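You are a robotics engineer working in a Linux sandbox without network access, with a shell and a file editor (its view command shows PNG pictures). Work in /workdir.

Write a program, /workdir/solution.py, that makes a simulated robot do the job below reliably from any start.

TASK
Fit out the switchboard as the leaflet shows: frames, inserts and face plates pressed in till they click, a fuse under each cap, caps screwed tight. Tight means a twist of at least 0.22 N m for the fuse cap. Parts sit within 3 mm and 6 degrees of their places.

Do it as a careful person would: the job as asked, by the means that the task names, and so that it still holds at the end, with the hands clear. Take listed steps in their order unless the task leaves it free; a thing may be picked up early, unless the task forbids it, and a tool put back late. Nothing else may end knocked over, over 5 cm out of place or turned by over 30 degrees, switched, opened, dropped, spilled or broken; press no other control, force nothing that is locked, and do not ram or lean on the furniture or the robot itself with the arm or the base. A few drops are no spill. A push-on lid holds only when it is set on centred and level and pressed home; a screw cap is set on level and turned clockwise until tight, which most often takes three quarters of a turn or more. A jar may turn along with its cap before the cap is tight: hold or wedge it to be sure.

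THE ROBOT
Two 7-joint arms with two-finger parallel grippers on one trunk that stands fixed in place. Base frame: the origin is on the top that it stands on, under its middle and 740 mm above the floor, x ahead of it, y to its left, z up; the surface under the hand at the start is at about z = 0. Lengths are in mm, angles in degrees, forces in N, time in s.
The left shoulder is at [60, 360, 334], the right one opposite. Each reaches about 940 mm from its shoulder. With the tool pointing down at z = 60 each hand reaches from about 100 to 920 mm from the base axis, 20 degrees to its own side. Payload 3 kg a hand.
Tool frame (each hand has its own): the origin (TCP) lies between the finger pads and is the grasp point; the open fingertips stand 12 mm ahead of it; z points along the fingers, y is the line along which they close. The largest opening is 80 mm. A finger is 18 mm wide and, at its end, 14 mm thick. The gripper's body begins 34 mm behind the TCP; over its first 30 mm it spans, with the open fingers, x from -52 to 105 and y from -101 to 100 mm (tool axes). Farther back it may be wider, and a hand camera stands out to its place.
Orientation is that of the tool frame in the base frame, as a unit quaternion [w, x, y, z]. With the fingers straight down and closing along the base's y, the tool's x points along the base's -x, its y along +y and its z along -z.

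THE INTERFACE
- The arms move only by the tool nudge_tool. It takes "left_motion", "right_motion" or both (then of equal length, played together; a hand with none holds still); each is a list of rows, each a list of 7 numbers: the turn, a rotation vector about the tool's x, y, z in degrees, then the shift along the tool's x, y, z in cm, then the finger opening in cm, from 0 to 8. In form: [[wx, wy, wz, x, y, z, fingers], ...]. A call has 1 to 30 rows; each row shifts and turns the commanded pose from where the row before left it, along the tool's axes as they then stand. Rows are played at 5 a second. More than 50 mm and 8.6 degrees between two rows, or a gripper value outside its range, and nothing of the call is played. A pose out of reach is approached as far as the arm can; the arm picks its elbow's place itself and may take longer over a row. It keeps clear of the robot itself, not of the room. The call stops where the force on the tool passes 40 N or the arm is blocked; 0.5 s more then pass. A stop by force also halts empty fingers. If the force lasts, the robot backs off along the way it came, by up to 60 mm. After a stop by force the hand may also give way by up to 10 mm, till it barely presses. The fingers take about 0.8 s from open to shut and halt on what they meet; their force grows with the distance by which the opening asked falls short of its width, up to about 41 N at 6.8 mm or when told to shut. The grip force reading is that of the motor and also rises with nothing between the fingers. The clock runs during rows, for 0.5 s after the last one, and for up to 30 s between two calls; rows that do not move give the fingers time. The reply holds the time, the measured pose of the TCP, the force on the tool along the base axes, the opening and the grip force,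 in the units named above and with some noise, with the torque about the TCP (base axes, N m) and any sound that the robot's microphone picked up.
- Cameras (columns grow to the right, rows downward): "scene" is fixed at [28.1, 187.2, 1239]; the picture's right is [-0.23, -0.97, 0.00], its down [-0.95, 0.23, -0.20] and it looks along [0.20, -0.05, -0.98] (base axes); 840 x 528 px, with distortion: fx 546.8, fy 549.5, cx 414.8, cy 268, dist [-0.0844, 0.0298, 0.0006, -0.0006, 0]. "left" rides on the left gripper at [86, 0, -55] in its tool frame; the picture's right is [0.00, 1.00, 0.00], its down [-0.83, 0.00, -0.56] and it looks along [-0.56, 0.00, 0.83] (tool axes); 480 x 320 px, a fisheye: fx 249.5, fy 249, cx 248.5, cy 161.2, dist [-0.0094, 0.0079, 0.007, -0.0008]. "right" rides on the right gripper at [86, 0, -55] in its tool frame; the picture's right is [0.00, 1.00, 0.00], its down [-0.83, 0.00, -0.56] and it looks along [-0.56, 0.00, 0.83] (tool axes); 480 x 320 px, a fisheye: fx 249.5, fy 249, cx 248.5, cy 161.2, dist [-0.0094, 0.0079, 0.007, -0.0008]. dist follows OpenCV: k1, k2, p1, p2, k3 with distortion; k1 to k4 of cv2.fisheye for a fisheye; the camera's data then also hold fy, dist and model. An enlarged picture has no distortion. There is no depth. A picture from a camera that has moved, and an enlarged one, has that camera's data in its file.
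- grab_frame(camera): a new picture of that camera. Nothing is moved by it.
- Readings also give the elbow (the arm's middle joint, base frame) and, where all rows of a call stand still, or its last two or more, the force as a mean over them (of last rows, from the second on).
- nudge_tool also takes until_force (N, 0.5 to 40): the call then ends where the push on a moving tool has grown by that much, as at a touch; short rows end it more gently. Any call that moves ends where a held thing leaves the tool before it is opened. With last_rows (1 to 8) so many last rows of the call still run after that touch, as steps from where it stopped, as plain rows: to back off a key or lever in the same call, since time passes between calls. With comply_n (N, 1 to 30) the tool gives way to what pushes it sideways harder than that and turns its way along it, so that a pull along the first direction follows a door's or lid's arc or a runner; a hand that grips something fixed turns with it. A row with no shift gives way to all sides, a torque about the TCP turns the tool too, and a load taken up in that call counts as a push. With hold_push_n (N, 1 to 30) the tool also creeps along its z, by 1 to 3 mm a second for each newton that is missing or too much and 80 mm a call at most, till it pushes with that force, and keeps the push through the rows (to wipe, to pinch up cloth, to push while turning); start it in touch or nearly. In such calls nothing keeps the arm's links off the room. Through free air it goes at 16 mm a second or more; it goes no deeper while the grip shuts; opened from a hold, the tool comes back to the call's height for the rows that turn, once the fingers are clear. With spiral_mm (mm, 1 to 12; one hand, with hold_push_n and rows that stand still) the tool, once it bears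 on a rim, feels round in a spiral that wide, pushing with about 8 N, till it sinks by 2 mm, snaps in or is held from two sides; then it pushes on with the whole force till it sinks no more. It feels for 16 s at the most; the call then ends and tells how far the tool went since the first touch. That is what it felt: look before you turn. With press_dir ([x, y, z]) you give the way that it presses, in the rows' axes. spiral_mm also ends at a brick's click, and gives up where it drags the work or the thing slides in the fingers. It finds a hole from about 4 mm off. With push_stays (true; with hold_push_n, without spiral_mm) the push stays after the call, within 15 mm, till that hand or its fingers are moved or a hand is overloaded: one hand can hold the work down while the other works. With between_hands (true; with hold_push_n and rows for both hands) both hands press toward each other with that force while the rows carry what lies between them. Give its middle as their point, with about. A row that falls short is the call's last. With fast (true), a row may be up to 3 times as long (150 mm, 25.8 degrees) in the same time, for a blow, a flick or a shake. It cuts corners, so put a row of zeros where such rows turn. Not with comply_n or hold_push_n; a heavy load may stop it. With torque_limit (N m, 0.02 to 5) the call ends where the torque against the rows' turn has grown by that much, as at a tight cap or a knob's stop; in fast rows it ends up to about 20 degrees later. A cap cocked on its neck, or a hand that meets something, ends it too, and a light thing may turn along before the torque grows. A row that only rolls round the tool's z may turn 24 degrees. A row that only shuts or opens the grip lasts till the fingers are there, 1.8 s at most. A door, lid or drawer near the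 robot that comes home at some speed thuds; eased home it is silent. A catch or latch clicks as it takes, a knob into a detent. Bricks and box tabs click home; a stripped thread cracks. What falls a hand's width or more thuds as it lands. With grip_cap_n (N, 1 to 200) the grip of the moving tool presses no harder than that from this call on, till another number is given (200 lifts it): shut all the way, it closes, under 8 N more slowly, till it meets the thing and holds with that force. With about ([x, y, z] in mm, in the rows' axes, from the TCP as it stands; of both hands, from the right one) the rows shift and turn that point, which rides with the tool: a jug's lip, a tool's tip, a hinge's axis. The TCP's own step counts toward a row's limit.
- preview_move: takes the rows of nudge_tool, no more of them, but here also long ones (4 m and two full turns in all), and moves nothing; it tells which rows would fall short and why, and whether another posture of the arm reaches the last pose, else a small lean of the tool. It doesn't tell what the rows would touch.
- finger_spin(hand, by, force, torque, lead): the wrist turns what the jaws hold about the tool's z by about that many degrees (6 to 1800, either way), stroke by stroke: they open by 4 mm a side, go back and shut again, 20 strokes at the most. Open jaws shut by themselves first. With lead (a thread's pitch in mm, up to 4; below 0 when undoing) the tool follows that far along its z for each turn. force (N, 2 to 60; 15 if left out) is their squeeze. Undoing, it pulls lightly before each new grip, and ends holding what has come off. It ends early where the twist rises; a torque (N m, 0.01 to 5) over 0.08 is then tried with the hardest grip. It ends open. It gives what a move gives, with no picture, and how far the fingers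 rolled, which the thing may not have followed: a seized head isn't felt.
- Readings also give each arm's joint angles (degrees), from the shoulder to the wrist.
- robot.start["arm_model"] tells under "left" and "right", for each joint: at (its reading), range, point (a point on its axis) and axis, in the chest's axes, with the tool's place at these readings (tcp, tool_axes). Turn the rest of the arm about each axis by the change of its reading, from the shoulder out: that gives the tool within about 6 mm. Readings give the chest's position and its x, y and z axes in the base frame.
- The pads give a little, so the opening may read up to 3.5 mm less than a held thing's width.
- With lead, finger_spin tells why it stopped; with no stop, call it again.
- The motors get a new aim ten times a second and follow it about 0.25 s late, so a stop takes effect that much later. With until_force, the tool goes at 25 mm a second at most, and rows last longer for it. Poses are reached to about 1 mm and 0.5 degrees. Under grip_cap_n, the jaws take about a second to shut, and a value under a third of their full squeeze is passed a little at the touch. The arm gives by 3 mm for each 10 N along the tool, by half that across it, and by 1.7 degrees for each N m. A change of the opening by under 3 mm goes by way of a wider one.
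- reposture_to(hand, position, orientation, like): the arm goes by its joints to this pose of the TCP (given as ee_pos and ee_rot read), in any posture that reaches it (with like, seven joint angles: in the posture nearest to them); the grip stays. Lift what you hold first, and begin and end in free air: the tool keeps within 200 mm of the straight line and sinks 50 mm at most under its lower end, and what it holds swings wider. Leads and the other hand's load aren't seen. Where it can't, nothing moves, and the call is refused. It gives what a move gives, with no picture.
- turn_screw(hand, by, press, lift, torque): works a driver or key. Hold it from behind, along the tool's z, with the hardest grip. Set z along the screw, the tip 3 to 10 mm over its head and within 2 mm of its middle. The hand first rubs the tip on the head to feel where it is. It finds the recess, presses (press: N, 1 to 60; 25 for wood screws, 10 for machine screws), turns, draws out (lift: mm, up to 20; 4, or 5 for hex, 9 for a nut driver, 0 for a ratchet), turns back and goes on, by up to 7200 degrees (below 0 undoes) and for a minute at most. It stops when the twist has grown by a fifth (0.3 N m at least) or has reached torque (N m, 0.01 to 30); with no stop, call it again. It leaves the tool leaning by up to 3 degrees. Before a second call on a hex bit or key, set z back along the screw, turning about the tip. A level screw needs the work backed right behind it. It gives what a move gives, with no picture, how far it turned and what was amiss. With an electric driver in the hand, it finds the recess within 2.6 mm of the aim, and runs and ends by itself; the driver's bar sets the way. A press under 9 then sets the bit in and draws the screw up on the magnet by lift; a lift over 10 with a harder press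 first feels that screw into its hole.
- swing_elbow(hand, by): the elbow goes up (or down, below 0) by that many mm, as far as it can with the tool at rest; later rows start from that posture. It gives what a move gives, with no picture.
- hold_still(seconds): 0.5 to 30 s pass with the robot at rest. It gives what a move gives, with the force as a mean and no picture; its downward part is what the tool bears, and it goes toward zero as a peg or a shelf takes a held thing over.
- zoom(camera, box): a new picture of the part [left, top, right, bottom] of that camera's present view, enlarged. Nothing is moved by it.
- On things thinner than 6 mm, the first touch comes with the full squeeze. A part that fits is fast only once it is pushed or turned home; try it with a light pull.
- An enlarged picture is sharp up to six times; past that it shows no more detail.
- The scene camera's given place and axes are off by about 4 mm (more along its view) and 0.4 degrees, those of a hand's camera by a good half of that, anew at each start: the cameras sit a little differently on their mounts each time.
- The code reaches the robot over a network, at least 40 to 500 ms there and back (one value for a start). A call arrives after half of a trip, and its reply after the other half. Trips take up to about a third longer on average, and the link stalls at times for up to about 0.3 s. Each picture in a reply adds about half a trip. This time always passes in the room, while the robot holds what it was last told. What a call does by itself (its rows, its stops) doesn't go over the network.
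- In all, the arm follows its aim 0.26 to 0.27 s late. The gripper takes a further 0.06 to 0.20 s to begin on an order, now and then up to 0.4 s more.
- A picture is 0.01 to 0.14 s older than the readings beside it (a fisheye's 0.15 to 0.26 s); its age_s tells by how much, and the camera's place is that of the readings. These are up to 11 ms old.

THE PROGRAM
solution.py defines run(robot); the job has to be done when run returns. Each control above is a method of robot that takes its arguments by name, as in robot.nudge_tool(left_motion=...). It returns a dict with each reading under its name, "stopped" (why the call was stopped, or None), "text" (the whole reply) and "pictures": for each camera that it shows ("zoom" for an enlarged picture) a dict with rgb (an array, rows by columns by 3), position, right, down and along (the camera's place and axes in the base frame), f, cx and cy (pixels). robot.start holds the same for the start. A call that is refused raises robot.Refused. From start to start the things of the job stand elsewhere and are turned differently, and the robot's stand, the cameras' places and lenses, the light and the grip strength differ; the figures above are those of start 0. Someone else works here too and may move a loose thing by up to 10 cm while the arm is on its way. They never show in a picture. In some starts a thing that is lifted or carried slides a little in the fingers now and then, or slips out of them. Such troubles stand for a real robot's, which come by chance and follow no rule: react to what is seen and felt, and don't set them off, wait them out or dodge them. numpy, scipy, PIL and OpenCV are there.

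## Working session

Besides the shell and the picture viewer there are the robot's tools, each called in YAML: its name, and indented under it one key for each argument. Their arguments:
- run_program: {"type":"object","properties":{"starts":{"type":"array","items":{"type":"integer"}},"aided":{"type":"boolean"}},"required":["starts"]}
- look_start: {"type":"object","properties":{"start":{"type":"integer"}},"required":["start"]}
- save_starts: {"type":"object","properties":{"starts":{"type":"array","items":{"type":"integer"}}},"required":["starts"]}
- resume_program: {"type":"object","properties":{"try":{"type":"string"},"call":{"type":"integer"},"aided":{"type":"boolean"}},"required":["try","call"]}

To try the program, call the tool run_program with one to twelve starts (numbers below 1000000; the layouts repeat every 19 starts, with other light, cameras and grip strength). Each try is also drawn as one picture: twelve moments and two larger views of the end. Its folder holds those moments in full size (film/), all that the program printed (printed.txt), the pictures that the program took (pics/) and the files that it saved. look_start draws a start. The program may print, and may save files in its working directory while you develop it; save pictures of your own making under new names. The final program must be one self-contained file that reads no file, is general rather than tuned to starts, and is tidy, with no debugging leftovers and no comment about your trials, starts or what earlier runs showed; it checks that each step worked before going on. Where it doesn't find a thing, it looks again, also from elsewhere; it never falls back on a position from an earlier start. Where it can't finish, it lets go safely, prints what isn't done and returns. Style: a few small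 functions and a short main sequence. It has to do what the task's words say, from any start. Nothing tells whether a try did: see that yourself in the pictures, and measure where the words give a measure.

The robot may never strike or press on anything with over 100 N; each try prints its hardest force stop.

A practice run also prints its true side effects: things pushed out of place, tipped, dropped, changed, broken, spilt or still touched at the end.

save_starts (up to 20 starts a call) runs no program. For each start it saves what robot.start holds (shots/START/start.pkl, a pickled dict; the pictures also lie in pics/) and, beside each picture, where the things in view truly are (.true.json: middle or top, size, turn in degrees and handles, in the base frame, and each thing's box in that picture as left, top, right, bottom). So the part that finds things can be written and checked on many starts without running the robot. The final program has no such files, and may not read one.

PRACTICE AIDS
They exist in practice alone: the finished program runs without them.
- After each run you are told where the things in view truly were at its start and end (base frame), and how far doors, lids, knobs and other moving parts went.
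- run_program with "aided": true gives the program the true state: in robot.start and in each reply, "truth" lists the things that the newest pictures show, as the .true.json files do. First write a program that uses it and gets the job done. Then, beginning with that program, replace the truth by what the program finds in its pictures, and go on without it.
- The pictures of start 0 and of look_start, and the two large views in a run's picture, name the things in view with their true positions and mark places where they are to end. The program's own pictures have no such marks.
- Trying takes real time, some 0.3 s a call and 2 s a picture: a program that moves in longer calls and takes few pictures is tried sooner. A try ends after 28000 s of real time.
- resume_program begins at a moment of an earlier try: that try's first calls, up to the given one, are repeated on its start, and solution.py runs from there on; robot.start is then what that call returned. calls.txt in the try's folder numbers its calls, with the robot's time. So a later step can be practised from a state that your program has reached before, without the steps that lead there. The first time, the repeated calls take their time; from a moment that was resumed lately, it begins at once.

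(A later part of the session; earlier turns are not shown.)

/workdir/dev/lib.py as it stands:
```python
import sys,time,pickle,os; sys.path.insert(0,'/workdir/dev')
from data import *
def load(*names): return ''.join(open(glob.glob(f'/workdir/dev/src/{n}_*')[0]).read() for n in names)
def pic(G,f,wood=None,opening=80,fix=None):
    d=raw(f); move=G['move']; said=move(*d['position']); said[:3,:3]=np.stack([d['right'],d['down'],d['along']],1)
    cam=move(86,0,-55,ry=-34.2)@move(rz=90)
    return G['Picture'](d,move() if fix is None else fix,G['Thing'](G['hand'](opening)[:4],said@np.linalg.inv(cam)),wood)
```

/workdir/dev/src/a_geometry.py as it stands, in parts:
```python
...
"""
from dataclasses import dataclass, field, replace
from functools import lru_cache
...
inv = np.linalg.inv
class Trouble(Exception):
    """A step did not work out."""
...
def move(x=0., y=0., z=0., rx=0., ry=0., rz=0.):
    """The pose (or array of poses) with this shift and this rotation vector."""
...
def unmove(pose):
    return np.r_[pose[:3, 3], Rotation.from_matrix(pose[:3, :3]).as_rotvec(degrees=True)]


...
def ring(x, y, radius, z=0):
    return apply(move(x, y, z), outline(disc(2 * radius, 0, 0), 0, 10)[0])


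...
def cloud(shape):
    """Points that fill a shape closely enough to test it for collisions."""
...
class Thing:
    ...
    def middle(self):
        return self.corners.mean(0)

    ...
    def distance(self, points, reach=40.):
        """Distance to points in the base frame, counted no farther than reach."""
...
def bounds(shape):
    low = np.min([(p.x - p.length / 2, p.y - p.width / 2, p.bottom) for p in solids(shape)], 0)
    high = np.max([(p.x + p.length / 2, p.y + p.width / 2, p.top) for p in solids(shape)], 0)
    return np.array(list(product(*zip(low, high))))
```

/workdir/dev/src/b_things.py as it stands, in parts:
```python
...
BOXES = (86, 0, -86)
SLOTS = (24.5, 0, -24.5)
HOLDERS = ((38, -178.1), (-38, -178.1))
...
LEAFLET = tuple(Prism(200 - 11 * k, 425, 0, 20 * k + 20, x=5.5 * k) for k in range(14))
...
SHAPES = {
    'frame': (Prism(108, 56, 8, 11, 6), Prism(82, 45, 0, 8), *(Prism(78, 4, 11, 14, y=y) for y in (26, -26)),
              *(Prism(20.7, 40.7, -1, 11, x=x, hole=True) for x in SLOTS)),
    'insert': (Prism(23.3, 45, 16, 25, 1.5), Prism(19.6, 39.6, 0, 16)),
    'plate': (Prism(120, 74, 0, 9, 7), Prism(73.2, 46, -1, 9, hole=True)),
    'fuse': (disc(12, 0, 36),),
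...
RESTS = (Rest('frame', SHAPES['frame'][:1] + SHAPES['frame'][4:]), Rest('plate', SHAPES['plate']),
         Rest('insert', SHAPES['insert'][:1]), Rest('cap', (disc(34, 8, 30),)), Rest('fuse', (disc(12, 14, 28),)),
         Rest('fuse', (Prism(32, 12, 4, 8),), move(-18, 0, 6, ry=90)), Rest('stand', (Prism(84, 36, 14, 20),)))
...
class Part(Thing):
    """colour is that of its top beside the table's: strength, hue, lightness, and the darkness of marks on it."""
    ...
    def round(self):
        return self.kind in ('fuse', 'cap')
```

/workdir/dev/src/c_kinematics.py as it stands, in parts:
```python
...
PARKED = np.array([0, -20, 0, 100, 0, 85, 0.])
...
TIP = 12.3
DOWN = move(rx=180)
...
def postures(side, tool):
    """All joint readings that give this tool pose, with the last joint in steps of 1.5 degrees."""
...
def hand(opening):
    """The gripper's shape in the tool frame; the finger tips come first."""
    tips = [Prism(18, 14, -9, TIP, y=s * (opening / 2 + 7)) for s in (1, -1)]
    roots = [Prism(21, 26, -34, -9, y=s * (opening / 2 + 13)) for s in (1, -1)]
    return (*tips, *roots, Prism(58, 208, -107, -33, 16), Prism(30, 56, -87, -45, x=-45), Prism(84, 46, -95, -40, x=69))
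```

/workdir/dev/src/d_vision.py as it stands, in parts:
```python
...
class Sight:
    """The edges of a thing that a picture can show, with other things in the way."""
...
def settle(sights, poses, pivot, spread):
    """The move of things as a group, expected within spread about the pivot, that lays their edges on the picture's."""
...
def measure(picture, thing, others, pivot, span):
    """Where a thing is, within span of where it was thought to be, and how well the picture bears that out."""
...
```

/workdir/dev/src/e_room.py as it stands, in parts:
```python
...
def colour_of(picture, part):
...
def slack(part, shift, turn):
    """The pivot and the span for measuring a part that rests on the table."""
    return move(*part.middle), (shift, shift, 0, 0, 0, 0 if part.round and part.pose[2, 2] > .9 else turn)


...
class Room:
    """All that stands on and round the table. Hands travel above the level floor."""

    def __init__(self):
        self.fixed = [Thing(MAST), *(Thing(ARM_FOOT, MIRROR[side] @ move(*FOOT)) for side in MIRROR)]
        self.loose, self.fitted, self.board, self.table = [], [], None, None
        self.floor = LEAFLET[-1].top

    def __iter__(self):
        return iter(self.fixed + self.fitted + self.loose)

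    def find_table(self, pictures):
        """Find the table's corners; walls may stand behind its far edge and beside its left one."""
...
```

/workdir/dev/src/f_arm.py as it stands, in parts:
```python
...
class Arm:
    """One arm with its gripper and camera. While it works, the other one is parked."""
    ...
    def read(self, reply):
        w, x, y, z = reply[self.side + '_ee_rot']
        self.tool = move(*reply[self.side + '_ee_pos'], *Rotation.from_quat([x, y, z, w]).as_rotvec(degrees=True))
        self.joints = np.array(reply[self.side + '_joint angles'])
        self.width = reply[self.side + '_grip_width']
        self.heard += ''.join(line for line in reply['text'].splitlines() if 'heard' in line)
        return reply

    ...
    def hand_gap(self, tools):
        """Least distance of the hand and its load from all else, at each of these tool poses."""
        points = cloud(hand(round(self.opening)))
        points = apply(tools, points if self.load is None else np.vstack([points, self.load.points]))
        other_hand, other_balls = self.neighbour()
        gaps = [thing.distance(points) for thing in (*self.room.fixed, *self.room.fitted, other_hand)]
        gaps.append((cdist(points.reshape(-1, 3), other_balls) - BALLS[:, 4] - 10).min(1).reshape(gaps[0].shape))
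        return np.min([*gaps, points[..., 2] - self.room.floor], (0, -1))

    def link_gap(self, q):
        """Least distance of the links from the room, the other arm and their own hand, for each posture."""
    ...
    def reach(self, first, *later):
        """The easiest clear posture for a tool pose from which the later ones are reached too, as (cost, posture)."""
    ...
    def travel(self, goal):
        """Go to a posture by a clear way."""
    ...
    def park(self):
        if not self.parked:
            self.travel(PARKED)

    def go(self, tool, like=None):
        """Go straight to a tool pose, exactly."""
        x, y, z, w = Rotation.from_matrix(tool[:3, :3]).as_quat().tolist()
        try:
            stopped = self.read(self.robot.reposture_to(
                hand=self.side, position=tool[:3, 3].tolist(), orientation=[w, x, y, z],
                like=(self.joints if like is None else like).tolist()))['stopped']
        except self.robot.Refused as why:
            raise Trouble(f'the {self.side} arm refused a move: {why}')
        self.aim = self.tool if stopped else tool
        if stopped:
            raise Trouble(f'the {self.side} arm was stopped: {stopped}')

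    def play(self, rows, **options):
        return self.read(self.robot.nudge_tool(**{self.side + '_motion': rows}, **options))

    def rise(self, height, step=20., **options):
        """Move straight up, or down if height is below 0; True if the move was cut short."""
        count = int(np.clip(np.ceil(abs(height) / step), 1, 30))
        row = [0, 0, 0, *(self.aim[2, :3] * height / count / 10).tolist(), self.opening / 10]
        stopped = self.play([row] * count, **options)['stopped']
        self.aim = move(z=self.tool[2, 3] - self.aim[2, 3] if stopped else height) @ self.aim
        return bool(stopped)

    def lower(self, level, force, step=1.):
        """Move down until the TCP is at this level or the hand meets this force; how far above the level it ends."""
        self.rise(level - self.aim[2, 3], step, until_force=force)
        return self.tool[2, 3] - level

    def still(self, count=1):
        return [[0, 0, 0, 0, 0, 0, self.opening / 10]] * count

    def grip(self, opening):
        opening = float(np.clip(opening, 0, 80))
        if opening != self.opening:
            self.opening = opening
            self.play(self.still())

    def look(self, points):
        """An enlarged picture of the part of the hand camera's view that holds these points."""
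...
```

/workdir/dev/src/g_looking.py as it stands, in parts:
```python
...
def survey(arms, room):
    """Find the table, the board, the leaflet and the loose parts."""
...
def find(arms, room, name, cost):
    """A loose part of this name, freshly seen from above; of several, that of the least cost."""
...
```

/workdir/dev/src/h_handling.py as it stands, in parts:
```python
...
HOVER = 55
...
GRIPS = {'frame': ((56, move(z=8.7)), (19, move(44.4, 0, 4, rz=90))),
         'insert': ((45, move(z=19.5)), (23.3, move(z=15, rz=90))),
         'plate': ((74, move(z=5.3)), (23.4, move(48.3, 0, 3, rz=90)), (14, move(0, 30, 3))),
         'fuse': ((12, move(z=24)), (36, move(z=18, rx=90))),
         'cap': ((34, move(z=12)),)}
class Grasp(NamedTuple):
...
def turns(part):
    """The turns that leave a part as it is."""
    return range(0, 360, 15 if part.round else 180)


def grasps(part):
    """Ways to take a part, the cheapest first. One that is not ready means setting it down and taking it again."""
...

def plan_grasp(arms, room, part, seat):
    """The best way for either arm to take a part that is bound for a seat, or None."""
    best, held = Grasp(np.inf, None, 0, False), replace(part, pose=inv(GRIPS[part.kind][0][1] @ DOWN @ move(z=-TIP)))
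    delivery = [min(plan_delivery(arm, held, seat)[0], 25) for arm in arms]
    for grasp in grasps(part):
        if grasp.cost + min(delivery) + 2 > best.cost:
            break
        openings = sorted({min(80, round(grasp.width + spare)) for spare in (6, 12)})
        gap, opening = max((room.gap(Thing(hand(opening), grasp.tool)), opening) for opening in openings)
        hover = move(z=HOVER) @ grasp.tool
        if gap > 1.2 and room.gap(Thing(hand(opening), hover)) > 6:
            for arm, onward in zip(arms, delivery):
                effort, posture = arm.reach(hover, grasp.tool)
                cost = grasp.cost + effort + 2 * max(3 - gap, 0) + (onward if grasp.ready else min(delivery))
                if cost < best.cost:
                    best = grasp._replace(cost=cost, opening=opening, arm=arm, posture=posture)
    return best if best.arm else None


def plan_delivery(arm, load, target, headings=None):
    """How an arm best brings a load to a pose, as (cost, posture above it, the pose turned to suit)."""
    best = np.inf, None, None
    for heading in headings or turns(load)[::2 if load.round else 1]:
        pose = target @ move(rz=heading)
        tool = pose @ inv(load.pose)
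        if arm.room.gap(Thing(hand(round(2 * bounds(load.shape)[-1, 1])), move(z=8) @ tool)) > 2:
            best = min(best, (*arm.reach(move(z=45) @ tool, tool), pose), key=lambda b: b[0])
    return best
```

```bash
cd /workdir; python - <<'E'
p='dev/src/f_arm.py'; s=open(p).read()
s=s.replace("points = cloud(hand(round(self.opening)))","points = cloud(hand(round(self.width)))")
open(p,'w').write(s)
p='dev/src/e_room.py'; s=open(p).read()
s=s.replace('''        self.loose, self.fitted, self.board, self.table = [], [], None, None
        self.floor = LEAFLET[-1].top
''','''        self.loose, self.fitted, self.board, self.table, self.floor = [], [], None, None, LEAFLET[-1].top
        self.trail, self.mishaps = [], []
''')
s=s.replace('''    """All that stands on and round the table. Hands travel above the level floor."""''','''    """All that stands on and round the table. Hands travel above the level floor.

    trail lists the places where parts were last had or seen, mishaps the tool poses of grasps that failed.
    """''')
open(p,'w').write(s)
p='dev/src/h_handling.py'; s=open(p).read()
a=s.index("def plan_grasp(")
s=s[:a]+'''def plan_grasp(arms, room, part, seat):
    """The best way for either arm to take a part that is bound for a seat."""
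    best, held = Grasp(np.inf, None, 0, False), replace(part, pose=inv(GRIPS[part.kind][0][1] @ DOWN @ move(z=-TIP)))
    delivery = [min(plan_delivery(arm, held, seat, turns(part)[::1 + part.round])[0], 25) for arm in arms]
    for grasp in grasps(part):
        if grasp.cost + min(delivery) + 2 > best.cost:
            break
        openings = {min(80, round(grasp.width + spare)) for spare in (6, 12)}
        gap, opening = max((room.gap(Thing(hand(opening), grasp.tool)), opening) for opening in openings)
        hover = move(z=HOVER) @ grasp.tool
        if gap > 1.2 and room.gap(Thing(hand(opening), hover)) > 6:
            risk = 2 * max(3 - gap, 0) + 7 * sum(np.linalg.norm(unmove(inv(m) @ grasp.tool)) < 25 for m in room.mishaps)
            for arm, onward in zip(arms, delivery):
                effort, posture = arm.reach(hover, grasp.tool)
                cost = grasp.cost + risk + effort + (onward if grasp.ready else min(delivery))
                if cost < best.cost:
                    best = grasp._replace(cost=cost, opening=opening, arm=arm, posture=posture)
    if best.arm is None:
        raise Trouble(f'the {part.name} cannot be reached')
    return best


def plan_delivery(arm, load, target, headings):
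    """How an arm best brings a load to a pose, as (cost, posture above it, the pose turned by one of the headings)."""
    best = np.inf, None, None
    for heading in headings:
        pose = move(*target[:3, 3], rz=heading) @ move(*-target[:3, 3]) @ target
        tool = pose @ inv(load.pose)
        if arm.hand_gap(move(z=HOVER) @ tool) > 6:
            best = min(best, (*arm.reach(move(z=HOVER) @ tool, tool), pose), key=lambda b: b[0])
    return best


def pick(room, part, grasp):
    """Look at a part closely, take it and lift it."""
    arm, name = grasp.arm, part.name
    arm.grip(grasp.opening)
    arm.travel(grasp.posture)
    picture = arm.look(np.vstack([part.corners, ring(*part.middle[:2], 45)]))
    pose, support = measure(picture, part, [room.board, *room.loose], *slack(part, 5, 8))
    if support < .4:
        raise Trouble(f'the {name} is not where it was seen')
    tool, part.pose = pose @ inv(part.pose) @ grasp.tool, pose
    part.colour = min(part.colour, colour_of(picture, part), key=lambda colour: colour[2])
    if part.name != name:
        raise Trouble(f'what looked like a {name} is a {part.name}')
    room.mishaps.append(tool)
    arm.go(move(z=HOVER - 15) @ tool)
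    if arm.lower(tool[2, 3] + 1, 5, 4) > 2:
        raise Trouble(f'something is in the way of the {name}')
    arm.go(tool)
    arm.grip(0)
    if abs(arm.width + 1 - grasp.width) > 3:
        arm.grip(grasp.opening)
        raise Trouble(f'the {name} is not between the fingers')
    room.loose.remove(part)
    arm.load = replace(part, pose=inv(tool) @ pose)
    arm.rise(HOVER)
    arm.check_load()
    room.mishaps.pop()


def study(arm, target):
    """Measure how the load sits in the fingers; returns the picture, which shows the target too, and the load in it."""
    held = replace(arm.load, pose=arm.tool @ arm.load.pose)
    picture = arm.look(np.vstack([held.corners, replace(held, pose=target).corners, ring(*target[:2, 3], 45, 50)]))
    for span in ((3, .3, 3, .5, 6, .5), (12, .3, 10, .5, 30, .5)):
        pose, support = measure(picture, held, (), arm.tool @ move(z=9), span)
        if support > .45:
            arm.load.pose, held.pose = inv(arm.tool) @ pose, pose
            return picture, held
    raise Trouble(f'it is not clear how the {held.name} sits in the fingers')


def let_go(arm):
    part, arm.load = replace(arm.load, pose=arm.tool @ arm.load.pose), None
    arm.grip(arm.width + 8)
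    return part


def set_down(arm, room):
    """Put the load on a free piece of the table, upright if the grip allows."""
    rests = [rest.pose for rest in RESTS if rest.kind == arm.load.kind]
    rest = rests[0] if arm.load.pose[2, 2] < -.45 else rests[-1]
    spots = np.array(list(product(range(160, 660, 40), np.arange(*room.table[:, 1] + [100, -100], 40), [3])))
    free = np.min([*(part.distance(spots, 200.) - 45 - bounds(arm.load.shape)[-1, 0] for part in room.loose),
                   *(thing.distance(spots + [0, 0, 40], 200.) - 125 for thing in room.fixed)], 0)
    best = np.inf, None, None
    for x, y, _ in spots[np.argsort(np.linalg.norm(spots - room.board.middle, axis=1) - 20 * free.clip(None, 0))][:40]:
        best = min(best, plan_delivery(arm, arm.load, move(x, y) @ rest, range(0, 360, 45)), key=lambda b: b[0])
        if best[0] < 8:
            break
    _, posture, target = best
    if posture is None:
        raise Trouble(f'there is no room to put the {arm.load.name} down')
    arm.travel(posture)
    with suppress(Trouble):
        study(arm, target)
    tool = target @ inv(arm.load.pose)
    arm.go(move(z=HOVER - 15) @ tool)
    arm.lower(tool[2, 3] + 5, 4, 4)
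    arm.lower(tool[2, 3] - 3, 3)
    room.loose.append(let_go(arm))
    arm.rise(HOVER)


'''
open(p,'w').write(s)
p='dev/src/a_geometry.py'; s=open(p).read()
s=s.replace("from dataclasses","from contextlib import suppress\nfrom dataclasses")
open(p,'w').write(s)
p='dev/src/f_arm.py'; s=open(p).read()
s=s.replace('''        self.aim = self.tool if stopped else tool
        if stopped:''','''        self.aim = self.tool if stopped else tool
        self.check_load()
        if stopped:''')
s=s.replace('''    def play(self, rows''','''    def check_load(self):
        if self.load and self.width < 6:
            name, self.load = self.load.name, None
            self.room.trail.append(self.tool[:2, 3])
            raise Trouble(f'the {name} slipped out of the fingers')

    def play(self, rows''')
open(p,'w').write(s)
E
cat > dev/src/i_job.py <<'E'
# ---------------------------------------------------------------- the job

class Fit(NamedTuple):
    """Heights of a part above its seat: free of it, and found its way in. Then how it is pressed: opening, top."""
    free: float
    entered: float
    opening: float = 0.
    top: float = 0.


FITS = {'frame': Fit(12, 3, 38, 14), 'insert': Fit(20, 6, 22, 25), 'plate': Fit(14, 4.6, 52, 9),
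        'fuse': Fit(26, 4), 'cap': Fit(16, 9.5)}
INSERTS = (('socket', 'socket', 'socket'), ('switch', 'pilot lamp', 'switch'), ('blank', 'bell push', 'blank'))
STEPS = (*((f'{colour} frame', move(0, y, 44)) for colour, y in zip(('black', 'grey', 'green'), BOXES)),
         *((name, move(x, y, 39)) for names, y in zip(INSERTS, BOXES) for name, x in zip(names, SLOTS)),
         *(('plate', move(0, y, 52)) for y in sorted(BOXES, key=abs, reverse=True)),
         *(('fuse', move(x, y, 24)) for x, y in HOLDERS),
         *(('cap', move(x, y, 34)) for x, y in HOLDERS))


def aim_at(arm, room, seat):
    """The seat as it is seen from above it, together with the load."""
    picture, held = study(arm, seat)
    things = [room.board, *(part for part in room.fitted if np.linalg.norm(part.middle - seat[:3, 3]) < 110)]
    sights = [Sight(picture, thing, [held, *things]) for thing in things]
    poses, sights = zip(*((thing.pose, sight) for thing, sight in zip(things, sights) if len(sight.points)))
    return settle(sights, poses, move(*seat[:3, 3]), (1.5, 1.5, .7, .1, .1, .3)) @ seat


def put_in(arm, room, seat):
    """Lower the load into its seat, feeling for the way in if need be; returns the seat as it was seen."""
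    fit = FITS[arm.load.kind]
    _, posture, seat = plan_delivery(arm, arm.load, seat, turns(arm.load)[::1 + arm.load.round])
    if posture is None:
        raise Trouble(f'the {arm.side} arm cannot bring the {arm.load.name} to its place')
    arm.travel(posture)
    for _ in range(3):
        arm.go(move(z=fit.free + 18) @ seat @ inv(arm.load.pose))
        seen = aim_at(arm, room, seat)
        tool = seen @ inv(arm.load.pose)
        arm.go(move(z=fit.free) @ tool)
        arm.heard = ''
        if arm.lower(tool[2, 3] - 1.5, 8) - 1.5 > fit.entered:
            arm.play(arm.still(5), hold_push_n=14, spiral_mm=3)
            arm.aim = arm.tool
        arm.check_load()
        if arm.tool[2, 3] - tool[2, 3] < fit.entered:
            return seen
        arm.rise(fit.free + 10)
    raise Trouble(f'the {arm.load.name} does not go in')


def press_home(arm, part):
    """Press a part down with the finger tips until it has clicked."""
    fit = FITS[part.kind]
    tool = part.pose @ move(z=fit.top) @ DOWN @ move(z=-TIP)
    arm.rise(tool[2, 3] + 10 - arm.tool[2, 3])
    arm.grip(fit.opening)
    arm.go(move(z=8) @ tool)
    for force in (15, 30):
        if 'snap' not in arm.heard:
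            arm.lower(tool[2, 3] - force / 3, force)
    if 'snap' not in arm.heard:
        raise Trouble(f'the {part.name} did not click')


def screw_tight(arm, cap):
    """Turn a cap until it is tight, which it has to be low on its neck."""
    for _ in range(3):
        reply = arm.read(arm.robot.finger_spin(hand=arm.side, by=1800, force=20, torque=.32, lead=2))
        arm.opening, arm.aim = arm.width, arm.tool
        if 'rose to the torque' in (reply['stopped'] or ''):
            return
    raise Trouble('the cap does not get tight')


def install(arm, room, seat):
    """Fit the load to the board."""
    part = replace(arm.load, pose=put_in(arm, room, seat))
    if part.kind == 'cap':
        arm.load = None
        screw_tight(arm, part)
    else:
        let_go(arm)
        if not part.round and 'snap' not in arm.heard:
            press_home(arm, part)
    room.fitted.append(replace(part, pose=seat))
    arm.rise(HOVER)


def do_step(arms, room, name, seat):
    """Fetch a part and fit it, beginning anew where that goes wrong."""
    for _ in range(8):
        part = find(arms, room, name, lambda p: np.linalg.norm(p.middle - seat[:3, 3]) + 2000 * max(.5 - p.score, 0))
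        try:
            grasp = plan_grasp(arms, room, part, seat)
            pick(room, part, grasp)
            if grasp.ready:
                return install(grasp.arm, room, seat)
        except Trouble as why:
            print(f'{why}; trying again')
        free_hands(arms, room)
    raise Trouble(f'the {name} could not be fitted')


def free_hands(arms, room):
    """Lift the hands off the work and put down what they hold."""
    for arm in arms:
        if arm.hand_gap(arm.tool) < 8:
            arm.rise(HOVER)
        if arm.load:
            set_down(arm, room)


def run(robot):
    room, steps = Room(), list(STEPS)
    left, right = arms = Arm(robot, 'left', room), Arm(robot, 'right', room)
    left.other, right.other = right, left
    try:
        survey(arms, room)
        while steps:
            do_step(arms, room, *steps[0])
            steps.pop(0)
    except Trouble as why:
        print(f'Stopped: {why}. Not fitted: {", ".join(name for name, _ in steps)}.')
    with suppress(Trouble):
        free_hands(arms, room)
        for arm in arms:
            arm.park()
E
cat /tmp/t.out
```

```text
0 [0. 0. 0.] [-0.1 -0.1  0.2] [-2. -6. -2.] frame: *66 64 *54 insert: *85 *81 *79 *78 *70 *69 *66 *61 *61 plate: *80 *72 *69 fuse: *54 *48 cap: 62 55 stand: 49 MISS [] [122.  23.]
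1 [0. 5. 0.] [-0.2 -0.2 -0. ] [ 2. -2.  0.] frame: *72 *65 *53 insert: *82 *78 *73 72 *71 *69 *68 65 *63 plate: *86 *82 *74 fuse: *65 42 *42 cap: 68 *59 stand: 58 MISS [] [23. 13.]
2 [-5.  5.  5.] [-0.1  0.3  0.2] [-2.  0.  0.] frame: *65 *61 36 insert: *80 *76 *72 *71 *69 *68 *63 *62 *61 plate: *80 *79 *74 fuse: *50 *37 cap: 56 52 stand: 60 MISS [] [34. 16.]
3 [0. 5. 0.] [ 0.2  0.6 -0. ] [-1.  3.  0.] frame: *62 *59 insert: *85 *80 *79 *73 *71 *70 *69 *61 *40 39 plate: *83 *79 72 fuse: *70 *43 cap: 55 51 stand: 60 MISS [('black mounting frame', [-17.0, 507.0, 7.0])] [47. 13.]
4 [-5.  5.  5.] [-0.2 -0.7  0.1] [-2.  1.  0.] frame: *62 *59 *50 insert: *83 *82 *77 *73 *71 *68 *68 *62 *61 plate: *84 78 *77 fuse: *63 *51 cap: 67 61 stand: 51 MISS [] [ 6. 11.]
```

```bash
cd /workdir; pkill -f /tmp/t.py; time dev/py /tmp/t.py | cut -c1-260
```

```text
0 [0. 0. 0.] [-0.1 -0.1  0.2] [-2. -6. -2.] frame: *66 64 *54 insert: *85 *81 *79 *78 *70 *69 *66 *61 *61 plate: *80 *72 *69 fuse: *54 *48 cap: 62 55 stand: 49 MISS [] [36. 13.]
1 [0. 5. 0.] [-0.2 -0.2 -0. ] [ 2. -2.  0.] frame: *72 *65 *53 insert: *82 *78 *73 72 *71 *69 *68 65 *63 plate: *86 *82 *74 fuse: *65 42 *42 cap: 68 *59 stand: 58 MISS [] [ 9. 13.]
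2 [-5.  5.  5.] [-0.1  0.3  0.2] [-2.  0.  0.] frame: *65 *61 36 insert: *80 *76 *72 *71 *69 *68 *63 *62 *61 plate: *80 *79 *74 fuse: *50 *37 cap: 56 52 stand: 60 MISS [] [27. 17.]
3 [0. 5. 0.] [ 0.2  0.6 -0. ] [-1.  3.  0.] frame: *62 *59 insert: *85 *80 *79 *73 *71 *70 *69 *61 *40 39 plate: *83 *79 72 fuse: *70 *43 cap: 55 51 stand: 60 MISS [('black mounting frame', [-17.0, 507.0, 7.0])] [20. 13.]
4 [-5.  5.  5.] [-0.2 -0.7  0.1] [-2.  1.  0.] frame: *62 *59 *50 insert: *83 *82 *77 *73 *71 *68 *68 *62 *61 plate: *84 78 *77 fuse: *63 *51 cap: 67 61 stand: 51 MISS [] [ 6. 14.]
5 [0. 0. 0.] [-0.2 -0.   0.1] [ 0. -1.  0.] frame: *68 *65 *64 insert: *81 *79 *79 *75 *74 *73 *67 *66 *64 plate: 80 *76 *71 fuse: *74 *52 cap: 71 63 stand: 41 MISS [] [ 6. 13.]
6 [-5.  0.  5.] [ 0.  -0.4 -0. ] [ 2. -2.  0.] frame: *66 *63 *57 insert: *79 *78 *77 *73 *72 *72 *70 *66 *52 plate: *70 66 *66 fuse: *86 *50 36L cap: 60 58 stand: 52 MISS [] [ 9. 13.]
7 [0. 0. 0.] [ 0.2 -0.2  0.1] [-3.  0.  2.] frame: *64 *63 *60 insert: *80 *78 *77 *73 *70 *69 *64 *63 *61 plate: *82 79 *77 fuse: *63 *53 37L cap: 65 57 stand: 61 MISS [] [ 7. 13.]
8 [-5.  0.  5.] [ 0.1 -0.5  0.1] [-3. -2.  0.] frame: *69 *58 *53 insert: *78 *78 *77 *76 *75 *73 *69 *62 *56 plate: *82 78 *75 fuse: *64 *58 cap: 60 57 stand: 42 MISS [] [20. 13.]
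9 [-5.  0.  5.] [ 0.3 -0.2 -0.1] [-7. -2.  0.] frame: *65 *61 *58 insert: *79 *79 *77 *75 *72 *68 *65 *63 *58 plate: *79 76 *70 fuse: *64 *51 cap: 60 58 stand: 61 MISS [] [ 4. 11.]
10 [-5.  5.  5.] [0.  0.9 0. ] [ 1. -2.  0.] frame: *64 *53 *52 insert: *80 *77 *75 *75 *73 *71 *69 *66 *66 plate: *83 *77 72 fuse: *69 *59 cap: 61 57 stand: 49 MISS [] [12. 13.]
11 [-5.  0.  5.] [-0.3  0.1 -0.1] [-5. -3. -2.] frame: *71 *61 *53 insert: *77 *75 *69 *69 *68 *63 *61!switch/bell push *58 *58 plate: *87 *77 73 fuse: *80 *47 cap: 71 61 stand: 60 MISS [] [ 5. 15.]
12 [-5.  0.  5.] [-0.   0.5  0.1] [-1.  1.  0.] frame: 70 *58 *53 insert: *79 *75 *74 *73 *72 *69 *64 *64!switch/blank insert *51 plate: *86 *83 *69 fuse: *55 *54 cap: 60 54 stand: 54 MISS [] [ 8. 21.]
13 [-5.  5.  5.] [0.1 0.8 0. ] [ 2. -1.  0.] frame: *67 *60 *55 insert: *78 *77 *74 *73 *70 *68 *67 *61 *56 plate: *76 *71 70 fuse: *63 *51 cap: 66 60 stand: 55 MISS [] [ 8. 20.]
14 [-5.  0.  5.] [-0.1 -0.3  0.1] [ 1. -1.  0.] frame: *73 *60 *58 insert: *87 *78 *75 *74 *74 *72 *67 *63!switch/blank insert *59 plate: *74 74 *68 fuse: *85 *52 cap: 63 62 stand: 53 MISS [] [65. 14.]
15 [-5.  5.  5.] [ 0.6  0.2 -0.2] [-6. -4. -2.] frame: *62 *60 *57 insert: *80 *77 *75 *71 *69 *69 *68 *66 *60 plate: *74 73 *62 fuse: *59 *45 *41 cap: 58 56 stand: 52 MISS [] [37. 11.]
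16 [-5.  5.  0.] [-0.1 -0.1  0.1] [-2. -3.  0.] frame: *62 *62 *56 insert: *84 *77 *76 *74 *70 *69 *63 *61 *59 plate: *78 76 *72 fuse: *59 *51 36L *35 cap: 59 59 stand: 57 MISS [] [ 5. 13.]
17 [-5.  0.  0.] [0.  0.2 0. ] [-5. -4.  0.] frame: *74 *60 *57 insert: *86 *79 *78 *74 *71 *70 *65 *64 *61 plate: *81 *77 *75 fuse: 81 *49 cap: 65 59 stand: 50 MISS [] [ 5. 15.]
real	9m20.061s
user	5m26.718s
sys	2m33.769s
```

```bash
cd /workdir; cat > /tmp/p.py <<'E'
from lib import *
exec(load(*'abcdefghi'))
R=pickle.load(open('/tmp/rooms.pkl','rb'))
class Fake: start=pickle.load(open('shots/0/start.pkl','rb'))
def setup(k):
    room=R[k]; room.trail=[]; room.mishaps=[]; room.fixed[:3]=Room().fixed
    room.loose=[p for p in room.loose if p.score>.45]
    if k==1: room.loose.append(Part(SHAPES['fuse'],move(370,10)@RESTS[5].pose,'fuse',.6))
    if k==3: room.loose.append(Part(SHAPES['frame'],move(-17,507,rz=75),'frame',.6))
    arms=Arm(Fake,'left',room),Arm(Fake,'right',room); arms[0].other,arms[1].other=arms[::-1]
    for a in arms: a.joints=PARKED.copy()
    return room,arms
if __name__=='__main__':
  for k in map(int,sys.argv[1:]):
    room,arms=setup(k); t=time.time(); line=[]
    todo=[p for kind in ('frame','insert','plate','fuse','cap') for p in room.loose if p.kind==kind]
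    for p in todo:
        seat=room.board.pose@{'frame':move(0,0,44),'insert':move(0,0,39),'plate':move(0,0,52),'fuse':move(38,-178,24),'cap':move(38,-178,34)}[p.kind]
        try:
            g=plan_grasp(arms,room,p,seat); lean=np.degrees(np.arccos(-g.tool[2,2].clip(-1,1)))
            if not g.ready or g.cost>14: line.append(f'{p.kind}({p.middle[0]:.0f},{p.middle[1]:.0f}):{g.arm.side[0]} c{g.cost:.0f} w{g.width} lean{lean:.0f}'+('' if g.ready else ' STAGE'))
        except Trouble as e: line.append(f'{p.kind}({p.middle[0]:.0f},{p.middle[1]:.0f}):FAIL')
        room.loose.remove(p)
        if p.kind=='insert' and not room.fitted: room.fitted=[Part(SHAPES['frame'],room.board.pose@move(0,y,44),'frame') for y in BOXES]+[Part(SHAPES['insert'],room.board.pose@move(x,y,39),'insert') for y in BOXES for x in SLOTS]
    print(k,round(time.time()-t),'; '.join(line),flush=True)
E
(dev/py /tmp/p.py 0 1 2 3 4 5 6 7 8 9 > /tmp/p1.out 2>&1 & dev/py /tmp/p.py 10 11 12 13 14 15 16 17 18 > /tmp/p2.out 2>&1; wait); cat /tmp/p1.out /tmp/p2.out
```

```text
0 15 frame(137,560):l c26 w56 lean30 STAGE; frame(248,413):l c27 w56 lean45 STAGE; insert(560,-158):r c21 w45 lean15 STAGE; insert(219,-298):l c24 w23.3 lean15 STAGE; insert(166,-232):l c22 w45 lean15 STAGE
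1 18 frame(287,724):l c21 w56 lean0 STAGE; frame(620,530):l c20 w56 lean0 STAGE; insert(74,-75):l c25 w45 lean30 STAGE; insert(201,-313):l c26 w45 lean30 STAGE; insert(346,-331):l c21 w23.3 lean0 STAGE; insert(508,62):l c21 w23.3 lean0 STAGE; insert(553,-115):r c20 w23.3 lean0 STAGE; insert(82,-214):l c27 w45 lean30 STAGE; plate(434,722):l c20 w74 lean0 STAGE; plate(511,176):FAIL; plate(384,485):l c21 w74 lean0 STAGE; fuse(370,10):l c32 w36 lean0 STAGE
2 10 frame(146,465):FAIL; insert(126,-169):l c14 w45 lean0; plate(484,156):FAIL
3 15 frame(197,520):l c27 w56 lean30 STAGE; frame(242,668):l c22 w56 lean0 STAGE; frame(-17,507):l c30 w56 lean45 STAGE; insert(459,100):l c20 w45 lean0 STAGE; insert(104,35):FAIL; insert(172,230):FAIL; plate(286,845):l c22 w74 lean0 STAGE; plate(463,483):l c20 w74 lean0 STAGE; plate(400,623):l c21 w74 lean0 STAGE
4 21 frame(243,384):r c22 w56 lean0; insert(153,-481):r c29 w45 lean60 STAGE; insert(513,-138):r c20 w23.3 lean0 STAGE; insert(106,-201):l c26 w45 lean15 STAGE; cap(333,-492):r c22 w34 lean15 STAGE
5 18 frame(182,687):l c22 w56 lean0 STAGE; frame(109,548):l c30 w56 lean45 STAGE; frame(284,498):l c24 w56 lean15 STAGE; insert(170,-274):l c22 w45 lean15 STAGE; insert(526,11):r c20 w23.3 lean0 STAGE; plate(494,232):FAIL; cap(138,-17):r c21 w34 lean0 STAGE
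6 12 frame(130,546):l c27 w56 lean30 STAGE; frame(269,753):l c21 w56 lean0 STAGE; frame(348,446):l c24 w56 lean30 STAGE; insert(144,84):r c24 w23.3 lean0 STAGE; insert(116,-101):l c24 w45 lean15 STAGE
7 16 frame(116,52):FAIL; insert(118,-476):r c29 w45 lean60 STAGE; insert(217,-400):l c26 w45 lean30 STAGE; insert(309,-421):l c23 w45 lean15 STAGE; plate(498,58):FAIL; cap(295,-518):r c22 w34 lean15 STAGE
8 16 frame(74,544):l c28 w56 lean45 STAGE; frame(317,597):l c21 w56 lean0 STAGE; frame(285,472):l c27 w56 lean30 STAGE; insert(256,-84):l c20 w45 lean0 STAGE; plate(472,654):l c21 w74 lean0 STAGE; plate(484,518):l c20 w74 lean0 STAGE; plate(500,374):l c20 w74 lean0 STAGE; fuse(80,-56):l c26 w12 lean30 STAGE
9 18 frame(105,217):r c38 w56 lean30 STAGE; frame(164,4):r c23 w56 lean15 STAGE; insert(624,-555):r c22 w45 lean15 STAGE; insert(180,-575):r c26 w23.3 lean30 STAGE; insert(246,-453):r c25 w45 lean30 STAGE; insert(166,-237):l c23 w23.3 lean15 STAGE; insert(228,-249):l c21 w45 lean0 STAGE; plate(499,-40):r c23 w74 lean15 STAGE
10 12 frame(223,483):l c29 w56 lean45 STAGE; insert(130,-155):l c15 w45 lean0; insert(507,145):l c20 w23.3 lean0 STAGE
11 12 frame(116,493):l c30 w56 lean45 STAGE; frame(235,704):l c21 w56 lean0 STAGE; frame(274,481):l c24 w56 lean30 STAGE; insert(185,-255):l c24 w23.3 lean15 STAGE; insert(443,232):l c21 w45 lean15 STAGE; plate(649,672):l c20 w74 lean0 STAGE; plate(469,440):l c20 w74 lean0 STAGE; plate(491,547):l c20 w74 lean0 STAGE
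12 30 frame(96,626):l c28 w56 lean15 STAGE; frame(83,223):r c32 w56 lean15 STAGE; frame(206,446):r c34 w56 lean30 STAGE; insert(108,42):r c28 w23.3 lean45 STAGE; insert(145,-178):l c23 w23.3 lean15 STAGE; insert(233,-112):l c20 w23.3 lean0 STAGE; insert(80,-29):l c28 w45 lean45 STAGE; insert(187,128):r c20 w23.3 lean0 STAGE; plate(608,592):l c20 w74 lean0 STAGE; plate(559,473):l c52 w74 lean45 STAGE; plate(413,372):l c21 w74 lean15 STAGE; cap(32,-230):r c31 w34 lean45 STAGE
13 31 frame(356,432):r c23 w56 lean15 STAGE; insert(306,-519):r c22 w45 lean15 STAGE; insert(216,-459):r c27 w45 lean45 STAGE; insert(461,-107):l c20 w23.3 lean0 STAGE; fuse(225,-372):l c25 w12 lean30 STAGE; cap(136,-534):r c26 w34 lean45 STAGE; cap(338,-426):r c22 w34 lean15 STAGE
14 11 frame(119,515):l c28 w56 lean45 STAGE; frame(119,680):l c23 w56 lean0 STAGE; frame(425,519):l c20 w56 lean0 STAGE; insert(462,74):l c20 w23.3 lean0 STAGE; plate(518,424):l c22 w74 lean15 STAGE
15 9 frame(159,475):l c29 w56 lean45 STAGE; frame(163,224):r c26 w56 lean15 STAGE; insert(161,59):r c22 w23.3 lean0 STAGE; insert(123,-77):l c16 w45 lean0; plate(487,349):FAIL
16 16 insert(151,-650):r c24 w45 lean0 STAGE; insert(200,-424):r c31 w45 lean60 STAGE; insert(201,-284):l c28 w23.3 lean0 STAGE; fuse(265,-448):r c25 w12 lean30 STAGE
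17 25 insert(174,-552):r c27 w23.3 lean30 STAGE; insert(180,-447):r c32 w45 lean60 STAGE; insert(246,-444):r c25 w45 lean30 STAGE; plate(487,-99):FAIL; fuse(301,-442):l c22 w12 lean15 STAGE; fuse(156,-214):l c21 w12 lean15 STAGE
18 15 frame(349,699):l c20 w56 lean0 STAGE; frame(353,481):l c21 w56 lean15 STAGE; frame(178,253):FAIL; insert(616,-39):r c23 w23.3 lean15 STAGE; insert(82,55):r c31 w45 lean30 STAGE; insert(70,-111):l c29 w45 lean45 STAGE; insert(84,-38):l c27 w45 lean45 STAGE; insert(307,-182):l c20 w23.3 lean0 STAGE; plate(93,567):l c27 w74 lean30 STAGE; plate(534,762):l c20 w74 lean0 STAGE; plate(481,586):l c20 w74 lean0 STAGE
```

```bash
cd /workdir; cat > /tmp/q.py <<'E'
from lib import *
__name__='x'; exec(open('/tmp/p.py').read())
def why(k,xy):
    room,arms=setup(k); p=min(room.loose,key=lambda p:np.hypot(*(p.middle[:2]-xy)))
    if p.kind=='plate':
        room.loose=[q for q in room.loose if q.kind not in('frame','insert')]
        room.fitted=[Part(SHAPES['frame'],room.board.pose@move(0,y,44),'frame') for y in BOXES]+[Part(SHAPES['insert'],room.board.pose@move(x,y,39),'insert') for y in BOXES for x in SLOTS]
    print(k,p.name,unmove(p.pose).round(), 'leaflet',unmove(room.fixed[-1].pose).round())
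    rows=[]
    for g in grasps(p):
        h=Thing(hand(min(80,round(g.width+6))),g.tool); pts=h.points
        gs=[min(t.distance(pts,20.).min(),h.distance(t.points,20.).min() if isinstance(t,Part) else 99) for t in room]
        j=np.argmin(gs); t=list(room)[j]
        rows.append((min(gs),g,t.name if isinstance(t,Part) else j))
    rows.sort(key=lambda r:-round(r[0]))
    for gap,g,n in rows[:8]:
        hover=move(z=HOVER)@g.tool
        print('  gap %.1f'%gap,n,'w',g.width,'z',g.tool[:3,2].round(2),'x',g.tool[:3,0].round(2),'hov %.0f'%room.gap(Thing(hand(60),hover)),[(len(q:=postures(a.side,g.tool)),a.link_gap(q).max().round() if len(q) else None,np.round(a.reach(hover,g.tool)[0])) for a in arms])
why(2,(484,156)); why(2,(146,465)); why(7,(116,52)); why(18,(178,253)); why(3,(104,35)); why(3,(172,230))
E
dev/py /tmp/q.py | sed 's/np.float64//g'
```

```text
2 plate [484. 156.   0.   0.   0. 101.] leaflet [668.  75.   0.   0.   0.   2.]
  gap -0.5 plate w 23.4 z [ 0. -0. -1.] x [-0.98 -0.19  0.  ] hov 20 [(99, (34.0), (3.0)), (76, (34.0), (3.0))]
  gap -0.5 plate w 23.4 z [ 0. -0. -1.] x [-0.98 -0.19  0.  ] hov 20 [(95, (34.0), (3.0)), (74, (34.0), (3.0))]
  gap -0.5 plate w 23.4 z [ 0. -0. -1.] x [-0.98 -0.19  0.  ] hov 20 [(99, (34.0), (3.0)), (75, (34.0), (3.0))]
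  gap -0.5 plate w 23.4 z [-0.25 -0.05 -0.97] x [-0.95 -0.18  0.26] hov 20 [(104, (34.0), (3.0)), (56, (34.0), (4.0))]
  gap -0.5 plate w 23.4 z [ 0.25  0.05 -0.97] x [0.95 0.18 0.26] hov 20 [(254, (34.0), (5.0)), (99, (34.0), (4.0))]
  gap -0.5 plate w 23.4 z [ 0.25  0.05 -0.97] x [0.95 0.18 0.26] hov 20 [(321, (34.0), (5.0)), (87, (34.0), (4.0))]
  gap -0.5 plate w 23.4 z [ 0.25  0.05 -0.97] x [0.95 0.18 0.26] hov 20 [(258, (34.0), (5.0)), (101, (34.0), (4.0))]
  gap -0.5 plate w 23.4 z [ 0.25  0.05 -0.97] x [0.95 0.18 0.26] hov 20 [(247, (34.0), (5.0)), (98, (34.0), (4.0))]
2 plate [408. 610.   0.   0.   0.   9.] leaflet [668.  75.   0.   0.   0.   2.]
  gap 3.0 plate w 74 z [ 0. -0. -1.] x [0.99 0.16 0.  ] hov 20 [(116, (34.0), (6.0)), (0, None, (inf))]
  gap 3.0 plate w 74 z [-0.  0. -1.] x [-0.99 -0.16  0.  ] hov 20 [(122, (34.0), (3.0)), (0, None, (inf))]
  gap 3.0 plate w 74 z [ 0. -0. -1.] x [0.99 0.16 0.  ] hov 20 [(119, (34.0), (7.0)), (0, None, (inf))]
  gap 3.0 plate w 74 z [ 0. -0. -1.] x [0.99 0.16 0.  ] hov 20 [(110, (34.0), (6.0)), (0, None, (inf))]
  gap 3.0 plate w 74 z [-0.  0. -1.] x [-0.99 -0.16  0.  ] hov 20 [(119, (34.0), (3.0)), (0, None, (inf))]
  gap 3.0 plate w 74 z [-0.  0. -1.] x [-0.99 -0.16  0.  ] hov 20 [(124, (34.0), (3.0)), (0, None, (inf))]
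  gap 3.0 plate w 74 z [-0.26 -0.04 -0.97] x [ 0.95  0.15 -0.26] hov 20 [(66, (34.0), (6.0)), (0, None, (inf))]
  gap 3.0 plate w 74 z [ 0.26  0.04 -0.97] x [0.95 0.15 0.26] hov 20 [(355, (34.0), (8.0)), (0, None, (inf))]
7 green frame [116.  52.   0.   0.   0.  99.] leaflet [672.   0.   0.   0.   0.   0.]
  gap 3.0 0 w 56 z [ 0.11 -0.7  -0.71] x [-0.11  0.7  -0.71] hov 14 [(0, None, (inf)), (71, (5.0), (inf))]
  gap 3.0 0 w 56 z [ 0.11 -0.7  -0.71] x [ 0.11 -0.7   0.71] hov 14 [(0, None, (inf)), (111, (5.0), (inf))]
  gap 1.5 green frame w 56 z [ 0.14 -0.86 -0.5 ] x [-0.08  0.49 -0.87] hov 15 [(192, (-28.0), (inf)), (70, (-28.0), (inf))]
  gap 1.5 green frame w 56 z [ 0.14 -0.86 -0.5 ] x [ 0.08 -0.49  0.87] hov 15 [(196, (-28.0), (inf)), (106, (-28.0), (inf))]
  gap -0.2 0 w 56 z [ 0.11 -0.7  -0.71] x [-0.11  0.7  -0.71] hov 10 [(0, None, (inf)), (72, (9.0), (inf))]
  gap -0.2 0 w 56 z [ 0.11 -0.7  -0.71] x [ 0.11 -0.7   0.71] hov 10 [(0, None, (inf)), (112, (9.0), (inf))]
  gap -1.9 green frame w 56 z [ 0.14 -0.86 -0.5 ] x [-0.08  0.49 -0.87] hov 11 [(189, (-24.0), (inf)), (70, (-24.0), (inf))]
  gap -1.9 green frame w 56 z [ 0.14 -0.86 -0.5 ] x [ 0.08 -0.49  0.87] hov 11 [(202, (-24.0), (inf)), (108, (-24.0), (inf))]
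18 black frame [178. 253.   0.   0.   0. 103.] leaflet [592. 235.   0.   0.   0.  -4.]
  gap 3.0 black frame w 56 z [ 0.06 -0.25 -0.97] x [ 0.21 -0.94  0.26] hov 10 [(0, None, (inf)), (80, (-18.0), (inf))]
  gap 3.0 black frame w 56 z [ 0.06 -0.25 -0.97] x [ 0.21 -0.94  0.26] hov 14 [(0, None, (inf)), (80, (-16.0), (inf))]
  gap 1.7 2 w 56 z [ 0.  0. -1.] x [-0.22  0.98  0.  ] hov 9 [(75, (34.0), (inf)), (48, (15.0), (inf))]
  gap 1.9 5 w 56 z [-0. -0. -1.] x [ 0.22 -0.98  0.  ] hov 20 [(75, (34.0), (inf)), (88, (15.0), (inf))]
  gap 1.9 5 w 56 z [ 0.  0. -1.] x [-0.22  0.98  0.  ] hov 10 [(79, (34.0), (inf)), (52, (17.0), (inf))]
  gap 1.9 5 w 56 z [-0. -0. -1.] x [ 0.22 -0.98  0.  ] hov 20 [(69, (34.0), (inf)), (88, (13.0), (inf))]
  gap 1.9 5 w 56 z [-0. -0. -1.] x [ 0.22 -0.98  0.  ] hov 20 [(79, (34.0), (inf)), (92, (17.0), (inf))]
  gap 0.8 2 w 56 z [ 0.  0. -1.] x [-0.22  0.98  0.  ] hov 8 [(69, (34.0), (inf)), (48, (13.0), (inf))]
3 socket [104.  35.   0.   0.   0.  75.] leaflet [624. 198.   0.   0.   0.   0.]
  gap 2.9 socket w 45 z [-0.18 -0.68 -0.71] x [-0.18 -0.68  0.71] hov 4 [(157, (34.0), (33.0)), (112, (34.0), (7.0))]
  gap 0.1 socket w 45 z [-0.18 -0.68 -0.71] x [-0.18 -0.68  0.71] hov 8 [(159, (34.0), (28.0)), (112, (34.0), (7.0))]
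  gap -2.3 0 w 45 z [-0.13 -0.48 -0.87] x [-0.22 -0.84  0.5 ] hov 11 [(206, (34.0), (26.0)), (111, (34.0), (7.0))]
  gap -3.4 0 w 45 z [-0.13 -0.48 -0.87] x [-0.22 -0.84  0.5 ] hov 7 [(213, (34.0), (26.0)), (111, (34.0), (7.0))]
  gap -2.7 socket w 45 z [-0.18 -0.68 -0.71] x [-0.18 -0.68  0.71] hov 12 [(162, (34.0), (27.0)), (112, (34.0), (8.0))]
  gap -4.4 0 w 45 z [-0.13 -0.48 -0.87] x [-0.22 -0.84  0.5 ] hov 3 [(207, (34.0), (26.0)), (111, (34.0), (7.0))]
  gap -6.2 0 w 23.3 z [-0.48  0.13 -0.87] x [-0.84  0.22  0.5 ] hov 11 [(101, (34.0), (5.0)), (148, (34.0), (6.0))]
  gap -6.2 0 w 23.3 z [-0.48  0.13 -0.87] x [-0.84  0.22  0.5 ] hov 11 [(101, (34.0), (5.0)), (148, (34.0), (6.0))]
3 pilot lamp [172. 230.   0.   0.   0.  43.] leaflet [624. 198.   0.   0.   0.   0.]
  gap 2.9 pilot lamp w 23.3 z [ 0.  0. -1.] x [ 0.68 -0.73  0.  ] hov 20 [(83, (34.0), (inf)), (96, (14.0), (inf))]
  gap 2.9 pilot lamp w 23.3 z [-0. -0. -1.] x [ 0.68 -0.73  0.  ] hov 20 [(83, (34.0), (inf)), (96, (14.0), (inf))]
  gap 2.9 pilot lamp w 23.3 z [ 0.  0. -1.] x [ 0.68 -0.73  0.  ] hov 20 [(77, (34.0), (inf)), (94, (11.0), (inf))]
  gap 2.9 pilot lamp w 23.3 z [ 0.  0. -1.] x [ 0.68 -0.73  0.  ] hov 20 [(87, (34.0), (inf)), (93, (18.0), (inf))]
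  gap 2.9 pilot lamp w 23.3 z [-0. -0. -1.] x [ 0.68 -0.73  0.  ] hov 20 [(77, (34.0), (inf)), (94, (11.0), (inf))]
  gap 2.9 pilot lamp w 23.3 z [-0. -0. -1.] x [ 0.68 -0.73  0.  ] hov 20 [(87, (34.0), (inf)), (93, (18.0), (inf))]
  gap 2.8 5 w 23.3 z [ 0.18 -0.19 -0.97] x [ 0.66 -0.7   0.26] hov 20 [(0, None, (inf)), (90, (-28.0), (inf))]
  gap 2.8 5 w 23.3 z [ 0.18 -0.19 -0.97] x [ 0.66 -0.7   0.26] hov 20 [(0, None, (inf)), (90, (-28.0), (inf))]
```

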